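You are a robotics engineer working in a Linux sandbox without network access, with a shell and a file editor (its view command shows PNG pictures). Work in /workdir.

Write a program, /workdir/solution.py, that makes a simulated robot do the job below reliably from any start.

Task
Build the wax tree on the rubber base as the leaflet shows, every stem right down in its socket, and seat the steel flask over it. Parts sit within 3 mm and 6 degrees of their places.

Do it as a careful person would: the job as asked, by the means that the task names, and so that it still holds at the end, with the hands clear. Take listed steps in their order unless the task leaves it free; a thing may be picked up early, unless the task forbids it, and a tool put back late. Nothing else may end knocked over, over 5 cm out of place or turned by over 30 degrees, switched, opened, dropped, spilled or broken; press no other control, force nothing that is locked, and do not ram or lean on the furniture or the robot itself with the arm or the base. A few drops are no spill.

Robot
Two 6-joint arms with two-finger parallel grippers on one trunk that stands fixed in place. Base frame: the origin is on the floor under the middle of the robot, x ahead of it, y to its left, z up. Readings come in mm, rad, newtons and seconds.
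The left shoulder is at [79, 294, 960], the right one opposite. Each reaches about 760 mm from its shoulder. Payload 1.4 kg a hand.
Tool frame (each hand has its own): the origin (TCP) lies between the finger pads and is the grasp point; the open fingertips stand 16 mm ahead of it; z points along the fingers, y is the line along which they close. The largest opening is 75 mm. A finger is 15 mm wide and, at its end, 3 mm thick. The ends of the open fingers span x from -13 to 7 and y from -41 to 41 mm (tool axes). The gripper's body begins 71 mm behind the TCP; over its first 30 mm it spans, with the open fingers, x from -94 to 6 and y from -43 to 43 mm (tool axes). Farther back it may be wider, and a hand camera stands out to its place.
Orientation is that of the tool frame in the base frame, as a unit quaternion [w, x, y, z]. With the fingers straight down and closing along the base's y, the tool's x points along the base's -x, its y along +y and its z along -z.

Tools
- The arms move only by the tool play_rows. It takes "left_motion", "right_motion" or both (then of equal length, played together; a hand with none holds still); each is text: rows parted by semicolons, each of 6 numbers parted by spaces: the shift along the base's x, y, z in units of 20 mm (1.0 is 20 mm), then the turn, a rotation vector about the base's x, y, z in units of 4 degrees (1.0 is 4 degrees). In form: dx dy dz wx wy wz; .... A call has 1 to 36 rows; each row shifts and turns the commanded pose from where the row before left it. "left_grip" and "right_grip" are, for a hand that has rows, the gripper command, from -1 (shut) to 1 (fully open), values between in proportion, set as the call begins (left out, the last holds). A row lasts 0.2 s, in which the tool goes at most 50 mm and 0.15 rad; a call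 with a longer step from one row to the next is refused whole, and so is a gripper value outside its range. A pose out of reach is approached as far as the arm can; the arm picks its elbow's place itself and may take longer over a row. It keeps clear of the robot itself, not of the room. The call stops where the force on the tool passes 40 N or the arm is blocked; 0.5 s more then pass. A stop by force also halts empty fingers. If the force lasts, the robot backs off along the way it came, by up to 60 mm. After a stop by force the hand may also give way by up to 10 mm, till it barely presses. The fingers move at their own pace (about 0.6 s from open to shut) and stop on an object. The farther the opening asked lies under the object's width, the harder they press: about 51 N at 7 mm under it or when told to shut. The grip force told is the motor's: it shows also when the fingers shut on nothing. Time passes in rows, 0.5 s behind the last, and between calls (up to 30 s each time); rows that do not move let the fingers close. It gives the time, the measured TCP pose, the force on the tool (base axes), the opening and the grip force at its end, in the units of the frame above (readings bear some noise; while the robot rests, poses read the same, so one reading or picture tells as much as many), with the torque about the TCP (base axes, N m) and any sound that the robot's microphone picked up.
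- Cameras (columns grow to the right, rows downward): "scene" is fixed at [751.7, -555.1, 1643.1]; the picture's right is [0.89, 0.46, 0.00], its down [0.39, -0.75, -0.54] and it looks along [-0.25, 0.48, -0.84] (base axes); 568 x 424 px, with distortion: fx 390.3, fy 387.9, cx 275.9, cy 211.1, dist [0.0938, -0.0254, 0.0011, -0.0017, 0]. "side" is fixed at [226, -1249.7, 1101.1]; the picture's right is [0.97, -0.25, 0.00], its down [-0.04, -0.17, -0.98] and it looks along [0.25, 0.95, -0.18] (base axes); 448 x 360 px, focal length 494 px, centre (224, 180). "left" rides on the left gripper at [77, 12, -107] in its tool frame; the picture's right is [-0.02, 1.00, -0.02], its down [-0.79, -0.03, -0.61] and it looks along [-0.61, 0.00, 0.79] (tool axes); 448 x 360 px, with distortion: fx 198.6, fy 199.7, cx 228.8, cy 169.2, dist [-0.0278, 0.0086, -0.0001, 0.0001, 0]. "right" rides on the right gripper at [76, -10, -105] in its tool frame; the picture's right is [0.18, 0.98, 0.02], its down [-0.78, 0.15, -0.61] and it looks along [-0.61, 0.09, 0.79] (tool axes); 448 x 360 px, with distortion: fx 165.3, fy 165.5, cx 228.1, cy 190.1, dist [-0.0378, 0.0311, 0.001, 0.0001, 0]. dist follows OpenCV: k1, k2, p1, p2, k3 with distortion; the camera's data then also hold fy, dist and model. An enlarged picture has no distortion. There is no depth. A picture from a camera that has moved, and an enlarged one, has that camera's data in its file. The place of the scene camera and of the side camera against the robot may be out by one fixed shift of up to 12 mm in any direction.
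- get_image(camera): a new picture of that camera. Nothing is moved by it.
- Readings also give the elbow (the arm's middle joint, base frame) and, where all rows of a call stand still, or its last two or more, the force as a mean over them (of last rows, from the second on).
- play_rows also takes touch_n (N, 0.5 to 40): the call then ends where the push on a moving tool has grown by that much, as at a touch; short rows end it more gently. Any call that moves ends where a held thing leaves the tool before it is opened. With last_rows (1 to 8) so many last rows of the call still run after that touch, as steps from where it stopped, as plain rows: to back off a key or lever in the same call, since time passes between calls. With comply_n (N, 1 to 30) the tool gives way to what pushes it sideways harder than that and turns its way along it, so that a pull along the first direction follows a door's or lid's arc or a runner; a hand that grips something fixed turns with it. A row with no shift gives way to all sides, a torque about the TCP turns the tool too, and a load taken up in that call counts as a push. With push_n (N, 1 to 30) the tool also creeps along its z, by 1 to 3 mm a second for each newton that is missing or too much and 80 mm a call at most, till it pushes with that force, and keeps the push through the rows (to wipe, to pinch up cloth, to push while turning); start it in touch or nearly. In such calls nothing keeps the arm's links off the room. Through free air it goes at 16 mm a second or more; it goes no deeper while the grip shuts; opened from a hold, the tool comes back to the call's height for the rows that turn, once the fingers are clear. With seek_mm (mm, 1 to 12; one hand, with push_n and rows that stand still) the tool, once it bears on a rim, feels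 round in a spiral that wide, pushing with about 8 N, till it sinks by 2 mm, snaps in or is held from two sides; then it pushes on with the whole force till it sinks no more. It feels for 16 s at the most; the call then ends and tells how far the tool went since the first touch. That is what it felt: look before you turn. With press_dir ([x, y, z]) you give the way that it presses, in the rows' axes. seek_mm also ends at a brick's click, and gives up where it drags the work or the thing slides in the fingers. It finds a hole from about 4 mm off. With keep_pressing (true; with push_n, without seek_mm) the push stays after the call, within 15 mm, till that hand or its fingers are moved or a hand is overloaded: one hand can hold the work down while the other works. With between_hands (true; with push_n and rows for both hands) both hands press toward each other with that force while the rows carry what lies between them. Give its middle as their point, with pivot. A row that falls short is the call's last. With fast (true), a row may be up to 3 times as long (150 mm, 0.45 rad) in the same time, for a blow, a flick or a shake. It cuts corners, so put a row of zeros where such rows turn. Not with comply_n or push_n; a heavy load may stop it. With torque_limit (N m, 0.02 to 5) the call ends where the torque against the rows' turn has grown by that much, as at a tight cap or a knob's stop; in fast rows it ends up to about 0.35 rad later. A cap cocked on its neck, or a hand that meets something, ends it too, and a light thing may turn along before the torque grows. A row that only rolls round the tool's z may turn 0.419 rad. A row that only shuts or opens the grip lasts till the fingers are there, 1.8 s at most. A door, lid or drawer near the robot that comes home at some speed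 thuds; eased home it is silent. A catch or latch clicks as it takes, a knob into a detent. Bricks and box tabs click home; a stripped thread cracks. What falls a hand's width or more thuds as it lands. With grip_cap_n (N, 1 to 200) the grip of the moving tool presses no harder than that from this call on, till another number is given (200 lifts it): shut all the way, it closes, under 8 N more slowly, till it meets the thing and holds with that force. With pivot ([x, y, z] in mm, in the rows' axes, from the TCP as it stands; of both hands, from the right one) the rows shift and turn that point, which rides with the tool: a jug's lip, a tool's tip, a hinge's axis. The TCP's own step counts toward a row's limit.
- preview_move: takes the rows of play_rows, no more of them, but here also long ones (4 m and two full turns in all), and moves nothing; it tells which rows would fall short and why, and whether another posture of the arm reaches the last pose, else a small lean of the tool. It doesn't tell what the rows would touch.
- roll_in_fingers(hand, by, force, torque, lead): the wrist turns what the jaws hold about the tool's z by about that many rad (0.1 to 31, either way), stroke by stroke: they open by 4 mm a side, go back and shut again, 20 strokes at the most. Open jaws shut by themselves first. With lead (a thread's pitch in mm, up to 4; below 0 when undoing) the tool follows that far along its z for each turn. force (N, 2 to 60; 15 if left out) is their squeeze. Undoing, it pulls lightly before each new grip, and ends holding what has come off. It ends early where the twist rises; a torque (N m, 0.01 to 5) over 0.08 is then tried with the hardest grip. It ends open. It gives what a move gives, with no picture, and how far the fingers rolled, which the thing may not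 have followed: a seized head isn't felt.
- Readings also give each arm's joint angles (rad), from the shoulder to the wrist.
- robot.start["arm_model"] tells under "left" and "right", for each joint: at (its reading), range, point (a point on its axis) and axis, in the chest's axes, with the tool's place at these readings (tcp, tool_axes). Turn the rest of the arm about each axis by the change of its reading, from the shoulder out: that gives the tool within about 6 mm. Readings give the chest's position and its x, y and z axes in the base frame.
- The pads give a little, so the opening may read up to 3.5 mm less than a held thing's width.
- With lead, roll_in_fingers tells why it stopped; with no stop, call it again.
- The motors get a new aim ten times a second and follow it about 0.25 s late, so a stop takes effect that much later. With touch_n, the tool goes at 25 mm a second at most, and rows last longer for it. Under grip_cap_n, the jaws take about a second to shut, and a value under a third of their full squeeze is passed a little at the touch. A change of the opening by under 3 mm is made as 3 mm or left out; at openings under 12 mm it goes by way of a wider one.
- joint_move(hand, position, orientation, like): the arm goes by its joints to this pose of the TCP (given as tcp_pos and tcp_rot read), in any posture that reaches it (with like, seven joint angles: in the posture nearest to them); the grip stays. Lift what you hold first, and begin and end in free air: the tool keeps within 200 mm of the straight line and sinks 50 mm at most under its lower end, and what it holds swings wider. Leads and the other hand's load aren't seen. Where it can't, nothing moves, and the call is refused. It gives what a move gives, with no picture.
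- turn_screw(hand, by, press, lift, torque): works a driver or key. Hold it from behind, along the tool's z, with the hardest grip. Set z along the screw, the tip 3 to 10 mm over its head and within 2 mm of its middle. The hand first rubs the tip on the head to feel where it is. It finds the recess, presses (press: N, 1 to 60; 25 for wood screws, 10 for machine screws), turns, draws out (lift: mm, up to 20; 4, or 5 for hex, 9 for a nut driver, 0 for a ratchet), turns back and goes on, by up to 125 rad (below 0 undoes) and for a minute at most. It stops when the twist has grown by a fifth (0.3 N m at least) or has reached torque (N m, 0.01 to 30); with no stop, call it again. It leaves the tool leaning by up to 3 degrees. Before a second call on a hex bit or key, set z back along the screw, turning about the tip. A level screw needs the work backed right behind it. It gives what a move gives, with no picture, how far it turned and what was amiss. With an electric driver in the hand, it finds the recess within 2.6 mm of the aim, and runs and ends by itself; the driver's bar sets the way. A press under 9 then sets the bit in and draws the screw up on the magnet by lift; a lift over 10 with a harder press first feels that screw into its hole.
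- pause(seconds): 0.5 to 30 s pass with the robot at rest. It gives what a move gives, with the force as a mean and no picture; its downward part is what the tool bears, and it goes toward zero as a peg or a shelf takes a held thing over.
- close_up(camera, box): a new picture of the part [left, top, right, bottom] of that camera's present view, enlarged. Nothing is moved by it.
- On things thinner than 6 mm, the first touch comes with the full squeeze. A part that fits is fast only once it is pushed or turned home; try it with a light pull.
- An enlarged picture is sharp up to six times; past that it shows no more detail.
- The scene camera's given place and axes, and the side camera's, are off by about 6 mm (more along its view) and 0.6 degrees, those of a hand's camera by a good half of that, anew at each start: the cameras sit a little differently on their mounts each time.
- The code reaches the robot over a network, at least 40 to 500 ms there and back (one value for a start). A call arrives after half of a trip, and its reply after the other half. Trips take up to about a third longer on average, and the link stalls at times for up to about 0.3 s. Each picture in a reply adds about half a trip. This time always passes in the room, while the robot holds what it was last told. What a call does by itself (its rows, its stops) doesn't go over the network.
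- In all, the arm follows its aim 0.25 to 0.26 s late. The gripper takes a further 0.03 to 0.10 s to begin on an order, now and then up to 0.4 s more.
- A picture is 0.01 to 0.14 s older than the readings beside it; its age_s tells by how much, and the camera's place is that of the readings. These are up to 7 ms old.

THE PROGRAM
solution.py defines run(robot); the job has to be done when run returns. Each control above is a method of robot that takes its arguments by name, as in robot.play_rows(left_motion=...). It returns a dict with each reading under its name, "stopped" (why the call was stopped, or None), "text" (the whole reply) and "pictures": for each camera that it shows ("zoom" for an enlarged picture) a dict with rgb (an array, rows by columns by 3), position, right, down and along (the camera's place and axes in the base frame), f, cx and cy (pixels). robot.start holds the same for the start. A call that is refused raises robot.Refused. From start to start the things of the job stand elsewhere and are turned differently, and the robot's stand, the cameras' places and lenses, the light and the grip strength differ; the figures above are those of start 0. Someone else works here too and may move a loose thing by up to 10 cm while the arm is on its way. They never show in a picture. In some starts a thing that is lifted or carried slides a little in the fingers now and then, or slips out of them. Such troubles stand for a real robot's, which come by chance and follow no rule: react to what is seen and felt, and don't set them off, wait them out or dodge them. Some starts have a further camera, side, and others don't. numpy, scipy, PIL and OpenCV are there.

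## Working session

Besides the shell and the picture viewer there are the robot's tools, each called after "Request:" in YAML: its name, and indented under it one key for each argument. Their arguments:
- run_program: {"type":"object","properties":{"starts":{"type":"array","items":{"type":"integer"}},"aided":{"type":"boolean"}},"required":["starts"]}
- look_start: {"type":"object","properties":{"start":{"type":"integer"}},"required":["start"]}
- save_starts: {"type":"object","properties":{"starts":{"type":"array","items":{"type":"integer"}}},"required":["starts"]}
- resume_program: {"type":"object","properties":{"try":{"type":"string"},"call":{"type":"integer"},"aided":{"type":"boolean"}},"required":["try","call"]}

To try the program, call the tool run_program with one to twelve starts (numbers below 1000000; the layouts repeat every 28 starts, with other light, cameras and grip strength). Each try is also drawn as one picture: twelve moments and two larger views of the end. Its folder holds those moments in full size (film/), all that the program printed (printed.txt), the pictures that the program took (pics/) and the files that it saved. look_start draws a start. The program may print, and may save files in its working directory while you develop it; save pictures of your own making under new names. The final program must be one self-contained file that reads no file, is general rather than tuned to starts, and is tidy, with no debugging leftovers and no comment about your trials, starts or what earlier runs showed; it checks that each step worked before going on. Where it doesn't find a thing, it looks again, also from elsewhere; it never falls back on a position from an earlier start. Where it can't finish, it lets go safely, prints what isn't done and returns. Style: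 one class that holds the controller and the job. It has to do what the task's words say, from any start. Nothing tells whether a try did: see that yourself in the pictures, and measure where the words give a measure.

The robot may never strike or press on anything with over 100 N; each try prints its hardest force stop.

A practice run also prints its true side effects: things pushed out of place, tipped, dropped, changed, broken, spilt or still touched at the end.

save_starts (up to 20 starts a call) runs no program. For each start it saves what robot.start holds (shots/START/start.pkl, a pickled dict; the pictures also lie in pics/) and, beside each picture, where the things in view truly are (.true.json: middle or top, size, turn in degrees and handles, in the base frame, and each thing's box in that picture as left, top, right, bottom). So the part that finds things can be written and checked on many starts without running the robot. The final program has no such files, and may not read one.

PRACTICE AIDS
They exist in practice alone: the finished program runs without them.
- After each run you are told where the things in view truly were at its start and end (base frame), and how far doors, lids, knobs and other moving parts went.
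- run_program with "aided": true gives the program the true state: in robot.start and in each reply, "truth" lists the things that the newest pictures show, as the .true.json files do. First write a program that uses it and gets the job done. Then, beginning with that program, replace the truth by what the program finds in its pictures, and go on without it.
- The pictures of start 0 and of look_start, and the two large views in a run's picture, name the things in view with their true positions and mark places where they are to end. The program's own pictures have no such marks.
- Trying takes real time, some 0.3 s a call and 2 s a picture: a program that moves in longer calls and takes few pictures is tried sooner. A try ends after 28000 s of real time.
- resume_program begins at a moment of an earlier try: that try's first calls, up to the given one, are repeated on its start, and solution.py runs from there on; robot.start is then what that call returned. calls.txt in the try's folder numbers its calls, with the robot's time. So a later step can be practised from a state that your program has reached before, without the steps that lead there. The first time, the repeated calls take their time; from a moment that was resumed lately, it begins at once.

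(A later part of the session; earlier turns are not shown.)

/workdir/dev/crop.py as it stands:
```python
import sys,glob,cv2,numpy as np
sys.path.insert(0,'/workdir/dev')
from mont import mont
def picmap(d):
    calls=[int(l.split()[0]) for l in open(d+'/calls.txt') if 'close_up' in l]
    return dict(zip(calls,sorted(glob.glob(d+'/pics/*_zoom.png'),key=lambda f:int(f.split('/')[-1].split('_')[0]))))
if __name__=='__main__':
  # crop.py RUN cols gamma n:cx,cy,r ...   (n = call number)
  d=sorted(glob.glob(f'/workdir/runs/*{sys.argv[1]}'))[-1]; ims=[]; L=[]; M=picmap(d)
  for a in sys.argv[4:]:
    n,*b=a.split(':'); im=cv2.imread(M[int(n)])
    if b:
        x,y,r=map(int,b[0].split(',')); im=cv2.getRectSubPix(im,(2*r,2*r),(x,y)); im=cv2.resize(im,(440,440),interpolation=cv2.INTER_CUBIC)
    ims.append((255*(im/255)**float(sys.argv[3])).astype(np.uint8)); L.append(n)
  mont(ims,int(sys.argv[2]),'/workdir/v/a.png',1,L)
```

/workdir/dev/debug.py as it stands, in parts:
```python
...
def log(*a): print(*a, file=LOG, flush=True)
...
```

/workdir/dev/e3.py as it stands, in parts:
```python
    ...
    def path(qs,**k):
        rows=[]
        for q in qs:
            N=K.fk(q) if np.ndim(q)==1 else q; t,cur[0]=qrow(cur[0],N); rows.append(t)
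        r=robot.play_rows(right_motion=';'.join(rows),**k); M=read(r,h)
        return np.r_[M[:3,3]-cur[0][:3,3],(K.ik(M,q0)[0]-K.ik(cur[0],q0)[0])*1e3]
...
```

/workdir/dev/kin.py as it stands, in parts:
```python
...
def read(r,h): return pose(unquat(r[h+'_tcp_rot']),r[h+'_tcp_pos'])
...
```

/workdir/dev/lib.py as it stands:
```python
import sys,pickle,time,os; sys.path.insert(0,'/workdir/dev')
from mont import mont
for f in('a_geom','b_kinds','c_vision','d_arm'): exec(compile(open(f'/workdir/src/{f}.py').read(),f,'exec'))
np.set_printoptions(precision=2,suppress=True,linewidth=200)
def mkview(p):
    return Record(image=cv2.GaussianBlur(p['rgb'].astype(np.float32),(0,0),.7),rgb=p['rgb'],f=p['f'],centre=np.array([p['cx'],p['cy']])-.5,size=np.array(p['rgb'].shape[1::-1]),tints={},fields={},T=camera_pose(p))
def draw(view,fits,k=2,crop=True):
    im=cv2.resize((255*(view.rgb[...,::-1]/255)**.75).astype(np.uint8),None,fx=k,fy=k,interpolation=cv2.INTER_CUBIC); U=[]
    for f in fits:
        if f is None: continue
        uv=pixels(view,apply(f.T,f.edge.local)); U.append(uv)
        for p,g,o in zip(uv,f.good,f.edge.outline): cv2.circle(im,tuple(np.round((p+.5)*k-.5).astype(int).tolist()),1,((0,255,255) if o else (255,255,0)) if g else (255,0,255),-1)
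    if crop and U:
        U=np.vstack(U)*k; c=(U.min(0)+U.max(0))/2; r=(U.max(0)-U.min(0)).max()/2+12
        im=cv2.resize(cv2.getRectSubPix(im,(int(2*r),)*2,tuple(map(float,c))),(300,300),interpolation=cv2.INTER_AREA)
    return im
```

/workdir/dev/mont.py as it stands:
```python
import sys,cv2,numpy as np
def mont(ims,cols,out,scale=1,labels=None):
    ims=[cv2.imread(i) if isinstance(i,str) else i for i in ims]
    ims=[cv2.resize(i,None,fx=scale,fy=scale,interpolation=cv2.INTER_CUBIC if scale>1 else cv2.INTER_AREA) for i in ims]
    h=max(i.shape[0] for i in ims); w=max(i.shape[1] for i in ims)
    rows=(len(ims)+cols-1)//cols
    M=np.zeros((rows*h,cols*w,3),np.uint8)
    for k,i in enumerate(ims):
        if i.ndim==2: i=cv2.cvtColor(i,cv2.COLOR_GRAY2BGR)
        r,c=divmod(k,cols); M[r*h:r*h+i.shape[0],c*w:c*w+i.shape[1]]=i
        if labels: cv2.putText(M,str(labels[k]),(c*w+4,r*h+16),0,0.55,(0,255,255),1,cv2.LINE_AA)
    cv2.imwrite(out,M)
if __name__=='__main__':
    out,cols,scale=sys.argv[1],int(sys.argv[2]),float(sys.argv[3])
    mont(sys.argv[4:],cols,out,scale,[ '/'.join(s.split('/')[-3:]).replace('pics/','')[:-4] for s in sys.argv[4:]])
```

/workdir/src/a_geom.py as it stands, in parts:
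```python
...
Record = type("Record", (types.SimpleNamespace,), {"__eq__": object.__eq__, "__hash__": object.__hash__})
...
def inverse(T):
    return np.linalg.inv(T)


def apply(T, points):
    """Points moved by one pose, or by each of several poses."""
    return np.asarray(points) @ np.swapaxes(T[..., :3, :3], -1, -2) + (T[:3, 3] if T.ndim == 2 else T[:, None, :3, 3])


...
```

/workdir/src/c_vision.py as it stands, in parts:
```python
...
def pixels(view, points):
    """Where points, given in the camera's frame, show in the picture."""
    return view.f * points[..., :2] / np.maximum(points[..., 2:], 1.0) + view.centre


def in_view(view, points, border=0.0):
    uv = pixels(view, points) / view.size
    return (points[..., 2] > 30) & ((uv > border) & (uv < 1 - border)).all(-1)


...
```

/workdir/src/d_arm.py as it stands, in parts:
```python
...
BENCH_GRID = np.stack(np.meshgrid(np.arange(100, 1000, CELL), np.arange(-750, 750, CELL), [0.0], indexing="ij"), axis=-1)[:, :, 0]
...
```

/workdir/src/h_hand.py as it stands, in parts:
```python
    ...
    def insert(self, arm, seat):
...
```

Request:
run_program:
  starts: [0,1,3,6,10,12,14,17,18,21,24,25]

```text
start 0: the program ran to its end; ended at 86 s after 107 calls; force stops 0; side effects: none; picture: runs/022_start0/film.png
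truly, at the start (base frame, mm): rubber sprue base middle [625.0, -48.0, 752.0], turned -106.0 degrees; square wax sprue middle [709.0, -141.0, 809.0], turned 93.0 degrees; wax sprue hub middle [698.0, -226.0, 758.0], turned 113.0 degrees; signet ring pattern middle [416.0, 314.0, 745.0], turned 129.0 degrees; signet ring pattern middle [584.0, 362.0, 746.0], turned 3.0 degrees; signet ring pattern middle [500.0, 31.0, 745.0], turned 76.0 degrees; signet ring pattern middle [508.0, -91.0, 745.0], turned -8.0 degrees; wax sprue hub middle [508.0, -205.0, 758.0], turned -5.0 degrees; wide band pattern middle [464.0, 218.0, 766.0], turned -68.0 degrees; wide band pattern middle [476.0, 176.0, 766.0], turned 44.0 degrees; wide band pattern middle [488.0, 133.0, 766.0], turned 176.0 degrees; wide band pattern middle [500.0, 91.0, 766.0], turned -156.0 degrees; wax sprue hub middle [624.0, -402.0, 758.0], turned 121.0 degrees; solitaire pattern middle [514.0, 232.0, 766.0], turned 48.0 degrees; solitaire pattern middle [526.0, 190.0, 766.0], turned 117.0 degrees; solitaire pattern middle [538.0, 147.0, 766.0], turned -77.0 degrees
truly, at the end (base frame, mm): rubber sprue base middle [625.0, -48.0, 752.0], turned -106.0 degrees; square wax sprue middle [709.0, -141.0, 809.0], turned 93.0 degrees; wax sprue hub middle [698.0, -226.0, 758.0], turned 113.0 degrees; signet ring pattern middle [416.0, 314.0, 745.0], turned 129.0 degrees; signet ring pattern middle [584.0, 362.0, 746.0], turned 3.0 degrees; signet ring pattern middle [500.0, 31.0, 745.0], turned 76.0 degrees; signet ring pattern middle [508.0, -91.0, 745.0], turned -8.0 degrees; wax sprue hub middle [508.0, -205.0, 758.0], turned -5.0 degrees; wide band pattern middle [464.0, 218.0, 766.0], turned -68.0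 degrees; wide band pattern middle [476.0, 176.0, 766.0], turned 44.0 degrees; wide band pattern middle [488.0, 133.0, 766.0], turned 176.0 degrees; wide band pattern middle [500.0, 91.0, 766.0], turned -156.0 degrees; wax sprue hub middle [624.0, -402.0, 758.0], turned 121.0 degrees; solitaire pattern middle [514.0, 232.0, 766.0], turned 48.0 degrees; solitaire pattern middle [526.0, 190.0, 766.0], turned 117.0 degrees; solitaire pattern middle [538.0, 147.0, 766.0], turned -77.0 degrees
missing []
calls 107 time 115 wait 102

start 1: the program ran to its end; ended at 95 s after 105 calls; force stops 0; side effects: none; picture: runs/022_start1/film.png
truly, at the start (base frame, mm): rubber sprue base middle [414.0, -59.0, 752.0], turned 90.0 degrees; square wax sprue middle [543.0, -147.0, 809.0], turned 130.0 degrees; wax sprue hub middle [264.0, -209.0, 758.0], turned -169.0 degrees; signet ring pattern middle [346.0, 114.0, 744.0], turned -33.0 degrees; signet ring pattern middle [268.0, -64.0, 744.0], turned 159.0 degrees; signet ring pattern middle [330.0, 184.0, 744.0], turned -87.0 degrees; signet ring pattern middle [256.0, 124.0, 744.0], turned -91.0 degrees; wax sprue hub middle [563.0, 9.0, 758.0], turned 32.0 degrees; wide band pattern middle [508.0, 177.0, 765.0], turned -25.0 degrees; wide band pattern middle [459.0, 194.0, 765.0], turned 6.0 degrees; wide band pattern middle [444.0, 153.0, 765.0], turned 168.0 degrees; wide band pattern middle [538.0, 260.0, 765.0], turned 94.0 degrees; wax sprue hub middle [343.0, -194.0, 758.0], turned 5.0 degrees; solitaire pattern middle [474.0, 236.0, 766.0], turned -85.0 degrees; solitaire pattern middle [523.0, 218.0, 766.0], turned 24.0 degrees; solitaire pattern middle [489.0, 277.0, 766.0], turned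 118.0 degrees
truly, at the end (base frame, mm): rubber sprue base middle [414.0, -59.0, 752.0], turned 90.0 degrees; square wax sprue middle [543.0, -147.0, 809.0], turned 130.0 degrees; wax sprue hub middle [264.0, -209.0, 758.0], turned -169.0 degrees; signet ring pattern middle [346.0, 114.0, 744.0], turned -33.0 degrees; signet ring pattern middle [268.0, -64.0, 744.0], turned 159.0 degrees; signet ring pattern middle [330.0, 184.0, 744.0], turned -87.0 degrees; signet ring pattern middle [256.0, 124.0, 744.0], turned -91.0 degrees; wax sprue hub middle [563.0, 9.0, 758.0], turned 32.0 degrees; wide band pattern middle [508.0, 177.0, 765.0], turned -25.0 degrees; wide band pattern middle [459.0, 194.0, 765.0], turned 6.0 degrees; wide band pattern middle [444.0, 153.0, 765.0], turned 168.0 degrees; wide band pattern middle [538.0, 260.0, 765.0], turned 94.0 degrees; wax sprue hub middle [343.0, -194.0, 758.0], turned 5.0 degrees; solitaire pattern middle [474.0, 236.0, 766.0], turned -85.0 degrees; solitaire pattern middle [523.0, 218.0, 766.0], turned 24.0 degrees; solitaire pattern middle [489.0, 277.0, 766.0], turned 118.0 degrees
missing []
calls 105 time 123 wait 106

start 3: the program ran to its end; ended at 92 s after 115 calls; force stops 0; side effects: none; picture: runs/022_start3/film.png
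truly, at the start (base frame, mm): rubber sprue base middle [406.0, 30.0, 745.0], turned 48.0 degrees; square wax sprue middle [607.0, 24.0, 803.0], turned -162.0 degrees; wax sprue hub middle [449.0, -194.0, 751.0], turned 88.0 degrees; signet ring pattern middle [590.0, 439.0, 738.0], turned 106.0 degrees; signet ring pattern middle [552.0, 125.0, 738.0], turned 33.0 degrees; signet ring pattern middle [601.0, 159.0, 738.0], turned -17.0 degrees; signet ring pattern middle [529.0, 48.0, 738.0], turned 85.0 degrees; wax sprue hub middle [474.0, -98.0, 751.0], turned 91.0 degrees; wide band pattern middle [357.0, 384.0, 759.0], turned -77.0 degrees; wide band pattern middle [380.0, 347.0, 759.0], turned -68.0 degrees; wide band pattern middle [471.0, 299.0, 759.0], turned -23.0 degrees; wide band pattern middle [426.0, 272.0, 759.0], turned -130.0 degrees; wax sprue hub middle [365.0, -75.0, 751.0], turned 19.0 degrees; solitaire pattern middle [402.0, 412.0, 760.0], turned -141.0 degrees; solitaire pattern middle [425.0, 374.0, 760.0], turned -5.0 degrees; solitaire pattern middle [448.0, 337.0, 760.0], turned -22.0 degrees
truly, at the end (base frame, mm): rubber sprue base middle [406.0, 30.0, 745.0], turned 48.0 degrees; square wax sprue middle [607.0, 24.0, 803.0], turned -162.0 degrees; wax sprue hub middle [449.0, -194.0, 751.0], turned 88.0 degrees; signet ring pattern middle [590.0, 439.0, 738.0], turned 106.0 degrees; signet ring pattern middle [552.0, 125.0, 738.0], turned 33.0 degrees; signet ring pattern middle [601.0, 159.0, 738.0], turned -17.0 degrees; signet ring pattern middle [529.0, 48.0, 738.0], turned 85.0 degrees; wax sprue hub middle [474.0, -98.0, 751.0], turned 91.0 degrees; wide band pattern middle [357.0, 384.0, 759.0], turned -77.0 degrees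; wide band pattern middle [380.0, 347.0, 759.0], turned -68.0 degrees; wide band pattern middle [471.0, 299.0, 759.0], turned -23.0 degrees; wide band pattern middle [426.0, 272.0, 759.0], turned -130.0 degrees; wax sprue hub middle [365.0, -75.0, 751.0], turned 19.0 degrees; solitaire pattern middle [402.0, 412.0, 760.0], turned -141.0 degrees; solitaire pattern middle [425.0, 374.0, 760.0], turned -5.0 degrees; solitaire pattern middle [448.0, 337.0, 760.0], turned -22.0 degrees
missing []
calls 115 time 123 wait 106

start 6: the program ran to its end; ended at 86 s after 118 calls; force stops 0; side effects: none; picture: runs/022_start6/film.png
truly, at the start (base frame, mm): rubber sprue base middle [499.0, 33.0, 747.0], turned -162.0 degrees; square wax sprue middle [460.0, -134.0, 804.0], turned -56.0 degrees; wax sprue hub middle [333.0, 69.0, 753.0], turned -119.0 degrees; signet ring pattern middle [616.0, 139.0, 740.0], turned 74.0 degrees; signet ring pattern middle [647.0, 217.0, 740.0], turned -80.0 degrees; signet ring pattern middle [661.0, 304.0, 740.0], turned 101.0 degrees; signet ring pattern middle [536.0, -65.0, 740.0], turned -92.0 degrees; wax sprue hub middle [443.0, -336.0, 753.0], turned 93.0 degrees; wide band pattern middle [483.0, 268.0, 761.0], turned -89.0 degrees; wide band pattern middle [432.0, 261.0, 761.0], turned -60.0 degrees; wide band pattern middle [489.0, 224.0, 761.0], turned 58.0 degrees; wide band pattern middle [443.0, 173.0, 761.0], turned 91.0 degrees; wax sprue hub middle [388.0, -35.0, 753.0], turned -127.0 degrees; solitaire pattern middle [477.0, 311.0, 761.0], turned 37.0 degrees; solitaire pattern middle [426.0, 304.0, 761.0], turned 81.0 degrees; solitaire pattern middle [438.0, 217.0, 761.0], turned -170.0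 degrees
truly, at the end (base frame, mm): rubber sprue base middle [499.0, 33.0, 747.0], turned -162.0 degrees; square wax sprue middle [460.0, -134.0, 804.0], turned -56.0 degrees; wax sprue hub middle [333.0, 69.0, 753.0], turned -119.0 degrees; signet ring pattern middle [616.0, 139.0, 740.0], turned 74.0 degrees; signet ring pattern middle [647.0, 217.0, 740.0], turned -80.0 degrees; signet ring pattern middle [661.0, 304.0, 740.0], turned 101.0 degrees; signet ring pattern middle [536.0, -65.0, 740.0], turned -92.0 degrees; wax sprue hub middle [443.0, -336.0, 753.0], turned 93.0 degrees; wide band pattern middle [483.0, 268.0, 761.0], turned -89.0 degrees; wide band pattern middle [432.0, 261.0, 761.0], turned -60.0 degrees; wide band pattern middle [489.0, 224.0, 761.0], turned 58.0 degrees; wide band pattern middle [443.0, 173.0, 761.0], turned 91.0 degrees; wax sprue hub middle [388.0, -35.0, 753.0], turned -127.0 degrees; solitaire pattern middle [477.0, 311.0, 761.0], turned 37.0 degrees; solitaire pattern middle [426.0, 304.0, 761.0], turned 81.0 degrees; solitaire pattern middle [438.0, 217.0, 761.0], turned -170.0 degrees
missing []
calls 118 time 129 wait 111

start 10: the program ran to its end; ended at 127 s after 112 calls; force stops 0; side effects: none; picture: runs/022_start10/film.png
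truly, at the start (base frame, mm): rubber sprue base middle [414.0, 42.0, 753.0], turned 84.0 degrees; square wax sprue middle [563.0, -114.0, 810.0], turned -132.0 degrees; wax sprue hub middle [689.0, 25.0, 759.0], turned -104.0 degrees; signet ring pattern middle [634.0, -31.0, 745.0], turned -143.0 degrees; signet ring pattern middle [410.0, 212.0, 745.0], turned -81.0 degrees; signet ring pattern middle [386.0, -84.0, 745.0], turned -171.0 degrees; signet ring pattern middle [562.0, 11.0, 745.0], turned -163.0 degrees; wax sprue hub middle [386.0, -321.0, 759.0], turned -96.0 degrees; wide band pattern middle [544.0, 298.0, 766.0], turned -47.0 degrees; wide band pattern middle [534.0, 256.0, 766.0], turned -140.0 degrees; wide band pattern middle [584.0, 243.0, 766.0], turned 57.0 degrees; wide band pattern middle [513.0, 170.0, 766.0], turned 83.0 degrees; wax sprue hub middle [356.0, -196.0, 759.0], turned -130.0 degrees; solitaire pattern middle [523.0, 213.0, 767.0], turned -101.0 degrees; solitaire pattern middle [595.0, 286.0, 767.0], turned 141.0 degrees; solitaire pattern middle [574.0, 200.0, 767.0], turned 9.0 degrees
truly, at the end (base frame, mm): rubber sprue base middle [414.0, 42.0, 753.0], turned 84.0 degrees; square wax sprue middle [563.0, -114.0, 810.0], turned -132.0 degrees; wax sprue hub middle [689.0, 25.0, 759.0], turned -104.0 degrees; signet ring pattern middle [634.0, -31.0, 745.0], turned -143.0 degrees; signet ring pattern middle [410.0, 212.0, 745.0], turned -81.0 degrees; signet ring pattern middle [386.0, -84.0, 745.0], turned -171.0 degrees; signet ring pattern middle [562.0, 11.0, 745.0], turned -163.0 degrees; wax sprue hub middle [386.0, -321.0, 759.0], turned -96.0 degrees; wide band pattern middle [544.0, 298.0, 766.0],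 turned -47.0 degrees; wide band pattern middle [534.0, 256.0, 766.0], turned -140.0 degrees; wide band pattern middle [584.0, 243.0, 766.0], turned 57.0 degrees; wide band pattern middle [513.0, 170.0, 766.0], turned 83.0 degrees; wax sprue hub middle [356.0, -196.0, 759.0], turned -130.0 degrees; solitaire pattern middle [523.0, 213.0, 767.0], turned -101.0 degrees; solitaire pattern middle [595.0, 286.0, 767.0], turned 141.0 degrees; solitaire pattern middle [574.0, 200.0, 767.0], turned 9.0 degrees
missing []
calls 112 time 142 wait 125

start 12: the program ran to its end; ended at 95 s after 162 calls; force stops 0; side effects: none; picture: runs/022_start12/film.png
truly, at the start (base frame, mm): rubber sprue base middle [507.0, -103.0, 759.0], turned 35.0 degrees; square wax sprue middle [647.0, -180.0, 816.0], turned 160.0 degrees; wax sprue hub middle [556.0, -283.0, 765.0], turned 125.0 degrees; signet ring pattern middle [774.0, -168.0, 751.0], turned -70.0 degrees; signet ring pattern middle [630.0, -85.0, 751.0], turned 79.0 degrees; signet ring pattern middle [477.0, 0.0, 767.0], turned -79.0 degrees; signet ring pattern middle [800.0, 141.0, 751.0], turned 153.0 degrees; wax sprue hub middle [513.0, -405.0, 765.0], turned -87.0 degrees; wide band pattern middle [603.0, 162.0, 772.0], turned -155.0 degrees; wide band pattern middle [581.0, 124.0, 772.0], turned 28.0 degrees; wide band pattern middle [648.0, 137.0, 772.0], turned -87.0 degrees; wide band pattern middle [605.0, 60.0, 772.0], turned -35.0 degrees; wax sprue hub middle [417.0, -236.0, 765.0], turned -29.0 degrees; solitaire pattern middle [560.0, 86.0, 773.0], turned -96.0 degrees; solitaire pattern middle [627.0, 99.0, 773.0], turned -153.0 degrees; solitaire pattern middle [538.0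, 47.0, 773.0], turned 105.0 degrees
truly, at the end (base frame, mm): rubber sprue base middle [507.0, -103.0, 759.0], turned 35.0 degrees; square wax sprue middle [647.0, -180.0, 816.0], turned 160.0 degrees; wax sprue hub middle [556.0, -283.0, 765.0], turned 125.0 degrees; signet ring pattern middle [774.0, -168.0, 751.0], turned -70.0 degrees; signet ring pattern middle [630.0, -85.0, 751.0], turned 79.0 degrees; signet ring pattern middle [477.0, 0.0, 767.0], turned -79.0 degrees; signet ring pattern middle [800.0, 141.0, 751.0], turned 153.0 degrees; wax sprue hub middle [513.0, -405.0, 765.0], turned -87.0 degrees; wide band pattern middle [603.0, 162.0, 772.0], turned -155.0 degrees; wide band pattern middle [581.0, 124.0, 772.0], turned 28.0 degrees; wide band pattern middle [648.0, 137.0, 772.0], turned -87.0 degrees; wide band pattern middle [605.0, 60.0, 772.0], turned -35.0 degrees; wax sprue hub middle [417.0, -236.0, 765.0], turned -29.0 degrees; solitaire pattern middle [560.0, 86.0, 773.0], turned -96.0 degrees; solitaire pattern middle [627.0, 99.0, 773.0], turned -153.0 degrees; solitaire pattern middle [538.0, 47.0, 773.0], turned 105.0 degrees
missing ['signet ring']
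calls 162 time 145 wait 129

start 14: the program ran to its end; ended at 106 s after 109 calls; force stops 0; side effects: none; picture: runs/022_start14/film.png
truly, at the start (base frame, mm): rubber sprue base middle [418.0, 10.0, 745.0], turned -54.0 degrees; square wax sprue middle [561.0, -162.0, 802.0], turned 125.0 degrees; wax sprue hub middle [261.0, -162.0, 751.0], turned -144.0 degrees; signet ring pattern middle [259.0, 140.0, 737.0], turned 47.0 degrees; signet ring pattern middle [584.0, 129.0, 737.0], turned 165.0 degrees; signet ring pattern middle [255.0, 71.0, 737.0], turned 24.0 degrees; signet ring pattern middle [564.0, 345.0, 737.0], turned 70.0 degrees; wax sprue hub middle [507.0, -110.0, 751.0], turned 178.0 degrees; wide band pattern middle [502.0, 252.0, 758.0], turned -84.0 degrees; wide band pattern middle [502.0, 208.0, 758.0], turned 168.0 degrees; wide band pattern middle [503.0, 164.0, 758.0], turned -157.0 degrees; wide band pattern middle [451.0, 163.0, 758.0], turned -31.0 degrees; wax sprue hub middle [437.0, -154.0, 751.0], turned -101.0 degrees; solitaire pattern middle [501.0, 296.0, 759.0], turned 36.0 degrees; solitaire pattern middle [449.0, 295.0, 759.0], turned 76.0 degrees; solitaire pattern middle [450.0, 251.0, 759.0], turned -70.0 degrees
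truly, at the end (base frame, mm): rubber sprue base middle [418.0, 10.0, 745.0], turned -54.0 degrees; square wax sprue middle [561.0, -162.0, 802.0], turned 125.0 degrees; wax sprue hub middle [261.0, -162.0, 751.0], turned -144.0 degrees; signet ring pattern middle [259.0, 140.0, 737.0], turned 47.0 degrees; signet ring pattern middle [584.0, 129.0, 737.0], turned 165.0 degrees; signet ring pattern middle [255.0, 71.0, 737.0], turned 24.0 degrees; signet ring pattern middle [564.0, 345.0, 737.0], turned 70.0 degrees; wax sprue hub middle [507.0, -110.0, 751.0], turned 178.0 degrees; wide band pattern middle [502.0, 252.0, 758.0], turned -84.0 degrees; wide band pattern middle [502.0, 208.0, 758.0], turned 168.0 degrees; wide band pattern middle [503.0, 164.0, 758.0], turned -157.0 degrees; wide band pattern middle [451.0, 163.0, 758.0], turned -31.0 degrees; wax sprue hub middle [437.0, -154.0, 751.0], turned -101.0 degrees; solitaire pattern middle [501.0, 296.0, 759.0], turned 36.0 degrees; solitaire pattern middle [449.0, 295.0, 759.0], turned 76.0 degrees; solitaire pattern middle [450.0, 251.0, 759.0], turned -70.0 degrees
missing []
calls 109 time 134 wait 115

start 17: the program ran to its end; ended at 108 s after 110 calls; force stops 0; side effects: none; picture: runs/022_start17/film.png
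truly, at the start (base frame, mm): rubber sprue base middle [601.0, -151.0, 759.0], turned -101.0 degrees; square wax sprue middle [533.0, -290.0, 817.0], turned 146.0 degrees; wax sprue hub middle [517.0, -419.0, 765.0], turned 57.0 degrees; signet ring pattern middle [672.0, 35.0, 752.0], turned 62.0 degrees; signet ring pattern middle [499.0, -155.0, 752.0], turned 22.0 degrees; signet ring pattern middle [729.0, 212.0, 752.0], turned 139.0 degrees; signet ring pattern middle [604.0, -45.0, 752.0], turned -70.0 degrees; wax sprue hub middle [433.0, -252.0, 765.0], turned 114.0 degrees; wide band pattern middle [526.0, 117.0, 773.0], turned -31.0 degrees; wide band pattern middle [578.0, 162.0, 773.0], turned -71.0 degrees; wide band pattern middle [527.0, 73.0, 773.0], turned 121.0 degrees; wide band pattern middle [578.0, 118.0, 773.0], turned -1.0 degrees; wax sprue hub middle [427.0, -123.0, 765.0], turned 139.0 degrees; solitaire pattern middle [526.0, 161.0, 773.0], turned 96.0 degrees; solitaire pattern middle [527.0, 29.0, 773.0], turned 106.0 degrees; solitaire pattern middle [579.0, 74.0, 773.0], turned 16.0 degrees
truly, at the end (base frame, mm): rubber sprue base middle [601.0, -151.0, 759.0], turned -101.0 degrees; square wax sprue middle [533.0, -290.0, 817.0], turned 146.0 degrees; wax sprue hub middle [517.0, -419.0, 765.0], turned 57.0 degrees; signet ring pattern middle [672.0, 35.0, 752.0], turned 62.0 degrees; signet ring pattern middle [499.0, -155.0, 752.0], turned 22.0 degrees; signet ring pattern middle [729.0, 212.0, 752.0], turned 139.0 degrees; signet ring pattern middle [604.0, -45.0, 752.0], turned -70.0 degrees; wax sprue hub middle [433.0, -252.0, 765.0], turned 114.0 degrees; wide band pattern middle [526.0, 117.0, 773.0], turned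 -31.0 degrees; wide band pattern middle [578.0, 162.0, 773.0], turned -71.0 degrees; wide band pattern middle [527.0, 73.0, 773.0], turned 121.0 degrees; wide band pattern middle [578.0, 118.0, 773.0], turned -1.0 degrees; wax sprue hub middle [427.0, -123.0, 765.0], turned 139.0 degrees; solitaire pattern middle [526.0, 161.0, 773.0], turned 96.0 degrees; solitaire pattern middle [527.0, 29.0, 773.0], turned 106.0 degrees; solitaire pattern middle [579.0, 74.0, 773.0], turned 16.0 degrees
missing []
calls 110 time 132 wait 114

start 18: the program ran to its end; ended at 92 s after 111 calls; force stops 0; side effects: none; picture: runs/022_start18/film.png
truly, at the start (base frame, mm): rubber sprue base middle [499.0, -88.0, 745.0], turned 155.0 degrees; square wax sprue middle [614.0, -119.0, 803.0], turned 118.0 degrees; wax sprue hub middle [390.0, -207.0, 751.0], turned 123.0 degrees; signet ring pattern middle [564.0, 246.0, 738.0], turned 151.0 degrees; signet ring pattern middle [690.0, 43.0, 738.0], turned 145.0 degrees; signet ring pattern middle [514.0, -186.0, 738.0], turned -24.0 degrees; signet ring pattern middle [633.0, -18.0, 738.0], turned 139.0 degrees; wax sprue hub middle [644.0, -222.0, 751.0], turned -16.0 degrees; wide band pattern middle [541.0, 161.0, 759.0], turned -99.0 degrees; wide band pattern middle [522.0, 121.0, 759.0], turned -81.0 degrees; wide band pattern middle [504.0, 81.0, 759.0], turned -18.0 degrees; wide band pattern middle [457.0, 103.0, 759.0], turned 161.0 degrees; wax sprue hub middle [508.0, -282.0, 751.0], turned 167.0 degrees; solitaire pattern middle [559.0, 201.0, 760.0], turned 50.0 degrees; solitaire pattern middle [511.0, 223.0, 760.0], turned 177.0 degrees; solitaire pattern middle [493.0, 183.0, 760.0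], turned -99.0 degrees
truly, at the end (base frame, mm): rubber sprue base middle [499.0, -88.0, 745.0], turned 155.0 degrees; square wax sprue middle [614.0, -119.0, 803.0], turned 118.0 degrees; wax sprue hub middle [390.0, -207.0, 751.0], turned 123.0 degrees; signet ring pattern middle [564.0, 246.0, 738.0], turned 151.0 degrees; signet ring pattern middle [690.0, 43.0, 738.0], turned 145.0 degrees; signet ring pattern middle [514.0, -186.0, 738.0], turned -24.0 degrees; signet ring pattern middle [633.0, -18.0, 738.0], turned 139.0 degrees; wax sprue hub middle [644.0, -222.0, 751.0], turned -16.0 degrees; wide band pattern middle [541.0, 161.0, 759.0], turned -99.0 degrees; wide band pattern middle [522.0, 121.0, 759.0], turned -81.0 degrees; wide band pattern middle [504.0, 81.0, 759.0], turned -18.0 degrees; wide band pattern middle [457.0, 103.0, 759.0], turned 161.0 degrees; wax sprue hub middle [508.0, -282.0, 751.0], turned 167.0 degrees; solitaire pattern middle [559.0, 201.0, 760.0], turned 50.0 degrees; solitaire pattern middle [511.0, 223.0, 760.0], turned 177.0 degrees; solitaire pattern middle [493.0, 183.0, 760.0], turned -99.0 degrees
missing []
calls 111 time 122 wait 106

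start 21: the program ran to its end; ended at 117 s after 100 calls; force stops 0; side effects: none; picture: runs/022_start21/film.png
truly, at the start (base frame, mm): rubber sprue base middle [473.0, 59.0, 743.0], turned -34.0 degrees; square wax sprue middle [476.0, -87.0, 801.0], turned -115.0 degrees; wax sprue hub middle [478.0, 256.0, 749.0], turned 155.0 degrees; signet ring pattern middle [425.0, 201.0, 736.0], turned -84.0 degrees; signet ring pattern middle [515.0, 478.0, 736.0], turned 11.0 degrees; signet ring pattern middle [269.0, 104.0, 736.0], turned 148.0 degrees; signet ring pattern middle [479.0, 307.0, 736.0], turned 100.0 degrees; wax sprue hub middle [302.0, -194.0, 749.0], turned 109.0 degrees; wide band pattern middle [308.0, 361.0, 757.0], turned -177.0 degrees; wide band pattern middle [372.0, 337.0, 757.0], turned 104.0 degrees; wide band pattern middle [357.0, 379.0, 757.0], turned -85.0 degrees; wide band pattern middle [338.0, 278.0, 757.0], turned 155.0 degrees; wax sprue hub middle [351.0, -116.0, 749.0], turned -131.0 degrees; solitaire pattern middle [354.0, 237.0, 757.0], turned -9.0 degrees; solitaire pattern middle [323.0, 319.0, 757.0], turned -126.0 degrees; solitaire pattern middle [387.0, 296.0, 757.0], turned 6.0 degrees
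truly, at the end (base frame, mm): rubber sprue base middle [473.0, 59.0, 743.0], turned -34.0 degrees; square wax sprue middle [476.0, -87.0, 801.0], turned -115.0 degrees; wax sprue hub middle [478.0, 256.0, 749.0], turned 155.0 degrees; signet ring pattern middle [425.0, 201.0, 736.0], turned -84.0 degrees; signet ring pattern middle [515.0, 478.0, 736.0], turned 11.0 degrees; signet ring pattern middle [269.0, 104.0, 736.0], turned 148.0 degrees; signet ring pattern middle [479.0, 307.0, 736.0], turned 100.0 degrees; wax sprue hub middle [302.0, -194.0, 749.0], turned 109.0 degrees; wide band pattern middle [308.0, 361.0, 757.0], turned -177.0 degrees; wide band pattern middle [372.0, 337.0, 757.0], turned 104.0 degrees; wide band pattern middle [357.0, 379.0, 757.0], turned -85.0 degrees; wide band pattern middle [338.0, 278.0, 757.0], turned 155.0 degrees; wax sprue hub middle [351.0, -116.0, 749.0], turned -131.0 degrees; solitaire pattern middle [354.0, 237.0, 757.0], turned -9.0 degrees; solitaire pattern middle [323.0, 319.0, 757.0], turned -126.0 degrees; solitaire pattern middle [387.0, 296.0, 757.0], turned 6.0 degrees
missing []
calls 100 time 126 wait 113

start 24: the program ran to its end; ended at 90 s after 114 calls; force stops 0; side effects: none; picture: runs/022_start24/film.png
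truly, at the start (base frame, mm): rubber sprue base middle [698.0, 8.0, 759.0], turned -46.0 degrees; square wax sprue middle [755.0, -217.0, 817.0], turned 137.0 degrees; wax sprue hub middle [583.0, -21.0, 765.0], turned 15.0 degrees; signet ring pattern middle [401.0, 106.0, 752.0], turned 28.0 degrees; signet ring pattern middle [510.0, 299.0, 752.0], turned 25.0 degrees; signet ring pattern middle [633.0, 264.0, 752.0], turned -23.0 degrees; signet ring pattern middle [665.0, -102.0, 752.0], turned 43.0 degrees; wax sprue hub middle [613.0, -160.0, 765.0], turned -173.0 degrees; wide band pattern middle [622.0, 115.0, 773.0], turned 130.0 degrees; wide band pattern middle [528.0, 208.0, 773.0], turned -19.0 degrees; wide band pattern middle [523.0, 140.0, 773.0], turned 167.0 degrees; wide band pattern middle [555.0, 109.0, 773.0], turned 54.0 degrees; wax sprue hub middle [468.0, -96.0, 765.0], turned 175.0 degrees; solitaire pattern middle [586.0, 78.0, 774.0], turned 79.0 degrees; solitaire pattern middle [559.0, 177.0, 774.0], turned -79.0 degrees; solitaire pattern middle [591.0, 146.0, 774.0], turned 14.0 degrees
truly, at the end (base frame, mm): rubber sprue base middle [698.0, 8.0, 759.0], turned -46.0 degrees; square wax sprue middle [755.0, -217.0, 817.0], turned 137.0 degrees; wax sprue hub middle [583.0, -21.0, 765.0], turned 15.0 degrees; signet ring pattern middle [401.0, 106.0, 752.0], turned 28.0 degrees; signet ring pattern middle [510.0, 299.0, 752.0], turned 25.0 degrees; signet ring pattern middle [633.0, 264.0, 752.0], turned -23.0 degrees; signet ring pattern middle [665.0, -102.0, 752.0], turned 43.0 degrees; wax sprue hub middle [613.0, -160.0, 765.0], turned -173.0 degrees; wide band pattern middle [622.0, 115.0, 773.0], turned 130.0 degrees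; wide band pattern middle [528.0, 208.0, 773.0], turned -19.0 degrees; wide band pattern middle [523.0, 140.0, 773.0], turned 167.0 degrees; wide band pattern middle [555.0, 109.0, 773.0], turned 54.0 degrees; wax sprue hub middle [468.0, -96.0, 765.0], turned 175.0 degrees; solitaire pattern middle [586.0, 78.0, 774.0], turned 79.0 degrees; solitaire pattern middle [559.0, 177.0, 774.0], turned -79.0 degrees; solitaire pattern middle [591.0, 146.0, 774.0], turned 14.0 degrees
missing []
calls 114 time 123 wait 108

start 25: the program ran to its end; ended at 134 s after 113 calls; force stops 0; side effects: none; picture: runs/022_start25/film.png
truly, at the start (base frame, mm): rubber sprue base middle [592.0, -81.0, 759.0], turned 15.0 degrees; square wax sprue middle [716.0, -130.0, 817.0], turned 168.0 degrees; wax sprue hub middle [735.0, -22.0, 765.0], turned -13.0 degrees; signet ring pattern middle [288.0, 209.0, 752.0], turned 135.0 degrees; signet ring pattern middle [605.0, 97.0, 752.0], turned 4.0 degrees; signet ring pattern middle [620.0, 318.0, 752.0], turned -18.0 degrees; signet ring pattern middle [655.0, 63.0, 752.0], turned -71.0 degrees; wax sprue hub middle [454.0, 31.0, 765.0], turned 43.0 degrees; wide band pattern middle [527.0, 225.0, 773.0], turned 158.0 degrees; wide band pattern middle [489.0, 190.0, 773.0], turned -158.0 degrees; wide band pattern middle [519.0, 157.0, 773.0], turned -179.0 degrees; wide band pattern middle [587.0, 160.0, 773.0], turned 124.0 degrees; wax sprue hub middle [554.0, -170.0, 765.0], turned 156.0 degrees; solitaire pattern middle [497.0, 257.0, 774.0], turned -100.0 degrees; solitaire pattern middle [557.0, 193.0, 774.0], turned 148.0 degrees; solitaire pattern middle [459.0, 222.0, 774.0], turned -59.0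 degrees
truly, at the end (base frame, mm): rubber sprue base middle [592.0, -81.0, 759.0], turned 15.0 degrees; square wax sprue middle [716.0, -130.0, 817.0], turned 168.0 degrees; wax sprue hub middle [735.0, -22.0, 765.0], turned -13.0 degrees; signet ring pattern middle [288.0, 209.0, 752.0], turned 135.0 degrees; signet ring pattern middle [605.0, 97.0, 752.0], turned 4.0 degrees; signet ring pattern middle [620.0, 318.0, 752.0], turned -18.0 degrees; signet ring pattern middle [655.0, 63.0, 752.0], turned -71.0 degrees; wax sprue hub middle [454.0, 31.0, 765.0], turned 43.0 degrees; wide band pattern middle [527.0, 225.0, 773.0], turned 158.0 degrees; wide band pattern middle [489.0, 190.0, 773.0], turned -158.0 degrees; wide band pattern middle [519.0, 157.0, 773.0], turned -179.0 degrees; wide band pattern middle [587.0, 160.0, 773.0], turned 124.0 degrees; wax sprue hub middle [554.0, -170.0, 765.0], turned 156.0 degrees; solitaire pattern middle [497.0, 257.0, 774.0], turned -100.0 degrees; solitaire pattern middle [557.0, 193.0, 774.0], turned 148.0 degrees; solitaire pattern middle [459.0, 222.0, 774.0], turned -59.0 degrees
missing []
calls 113 time 144 wait 127
```

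```bash
cd /workdir
python3 - <<'E'
import sys; sys.path.insert(0,'dev')
import cv2,numpy as np,glob,re
from crop import picmap
ims=[]
for d in sorted(glob.glob('runs/022_*')):
    n=int(re.search(r'leaflet (\d+)',open(d+'/log.txt').read()).group(1)); ims.append(cv2.imread(picmap(d)[n-1])[20:320,24:424])
cv2.imwrite('v/a.png',np.vstack([np.hstack(ims[i:i+4]) for i in (0,4,8)]))
E
grep -h ^mount runs/022*/log.txt | sed 's/array//g; s/[][(),]/ /g' | awk '{for(i=2;i<=4;i++){s[i]+=$i+$(i+6);q[i]+=$i^2+$(i+6)^2};n+=2}END{for(i=2;i<=4;i++)print s[i]/n, sqrt(q[i]/n-(s[i]/n)^2)}'; grep -h hole runs/022*/log.txt | awk '{printf "%.2f/%.1f ",$2,$3}'
```

```text
-0.836667 2.29121
-2.60375 2.21596
0.321667 4.00691
0.53/-15.8 0.53/-0.2 0.53/-0.3 0.53/0.3 0.51/-24.1 0.48/-0.3 0.52/-34.5 0.51/-0.7 0.50/-0.2 0.51/0.2 0.47/-43.9 0.49/1.2 0.51/-38.9 0.49/0.3 0.50/39.3 0.52/0.6 0.52/5.4 0.50/0.2 0.51/-3.1 0.49/-5.8 0.49/30.1 0.50/0.7 0.50/0.2 0.53/0.1 
```

View /workdir/v/a.png

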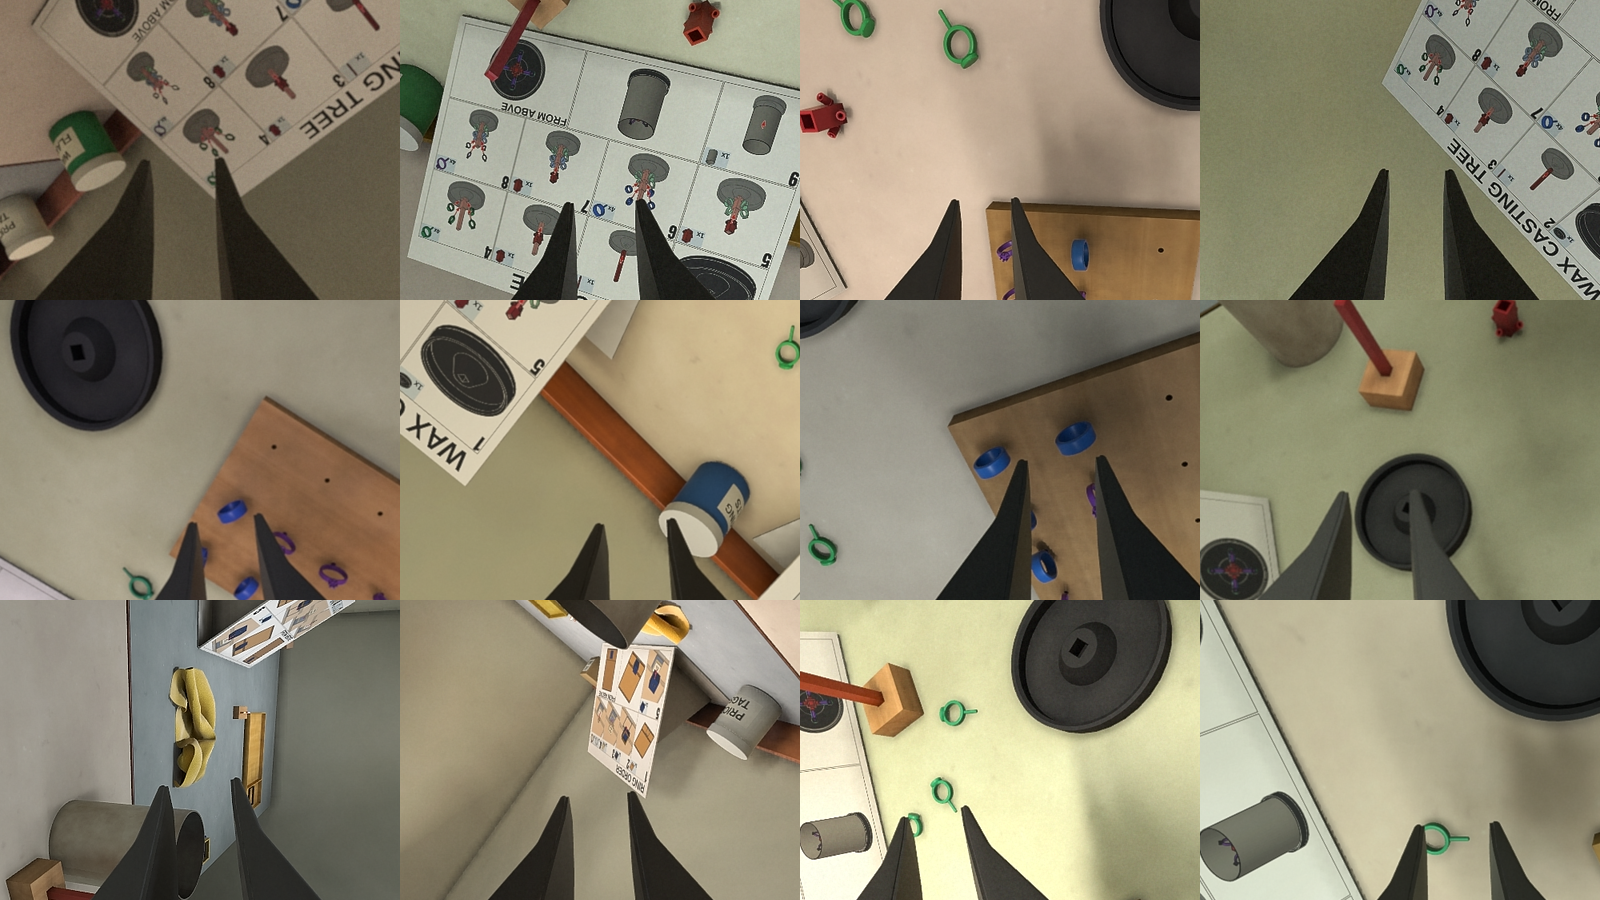

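```bash
cd /workdir && cat > dev/m1.py <<'E'
exec(open('/workdir/dev/lib.py').read())
import glob
def plain_regions(view):
    """Numbers the smooth regions of a picture; 0 is for pixels near an edge."""
    shade = np.log(cv2.GaussianBlur(view.image, (0, 0), 2) + 15)
    slope = np.linalg.norm([cv2.Sobel(shade, cv2.CV_32F, *way) / 8 for way in ((1, 0), (0, 1))], axis=(0, 3))
    smooth = (slope < TH).astype(np.uint8)
    cores = cv2.connectedComponents(cv2.erode(smooth, np.ones((5, 5))), connectivity=4)[1].astype(np.uint16)
    return cv2.dilate(cores, np.ones((9, 9)))
TH=float(sys.argv[1]); ims=[]
for d in sorted(glob.glob('runs/022_*'))[int(sys.argv[2])::3]:
    S,W=pickle.load(open(d+'/state.pkl','rb'))
    P=np.array([f['T'][:3,3]*[1,1,0] for f in S['frames'] if f.get('found')])
    for name,rgb,f,c,T,_ in [W[i] for i in (0,1,3,4,6)]:
        v=Record(image=cv2.GaussianBlur(cv2.resize(rgb,None,fx=2,fy=2).astype(np.float32),(0,0),.7),f=f,centre=c,size=2*np.array(rgb.shape[1::-1]))
        R=plain_regions(v)
        g=BENCH_GRID[KDTree(P).query(BENCH_GRID)[0]<90]; s=apply(inverse(T),g); uv=pixels(v,s[in_view(v,s)]).astype(int)
        votes=np.bincount(R[uv[:,1],uv[:,0]],minlength=R.max()+2); votes[0]=0
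        m=R==votes.argmax()
        im=v.image[...,::-1].copy(); im[m]=im[m]*.6+[0,100,0]; im[R==0]*=.6
        ims.append(cv2.resize(im.astype(np.uint8),(320,256),interpolation=cv2.INTER_AREA))
cv2.imwrite('v/a.png',np.vstack([np.hstack(ims[i:i+5]) for i in range(0,len(ims),5)]))
E
python3 dev/m1.py 0.02 0
```

```text
(no output)
```

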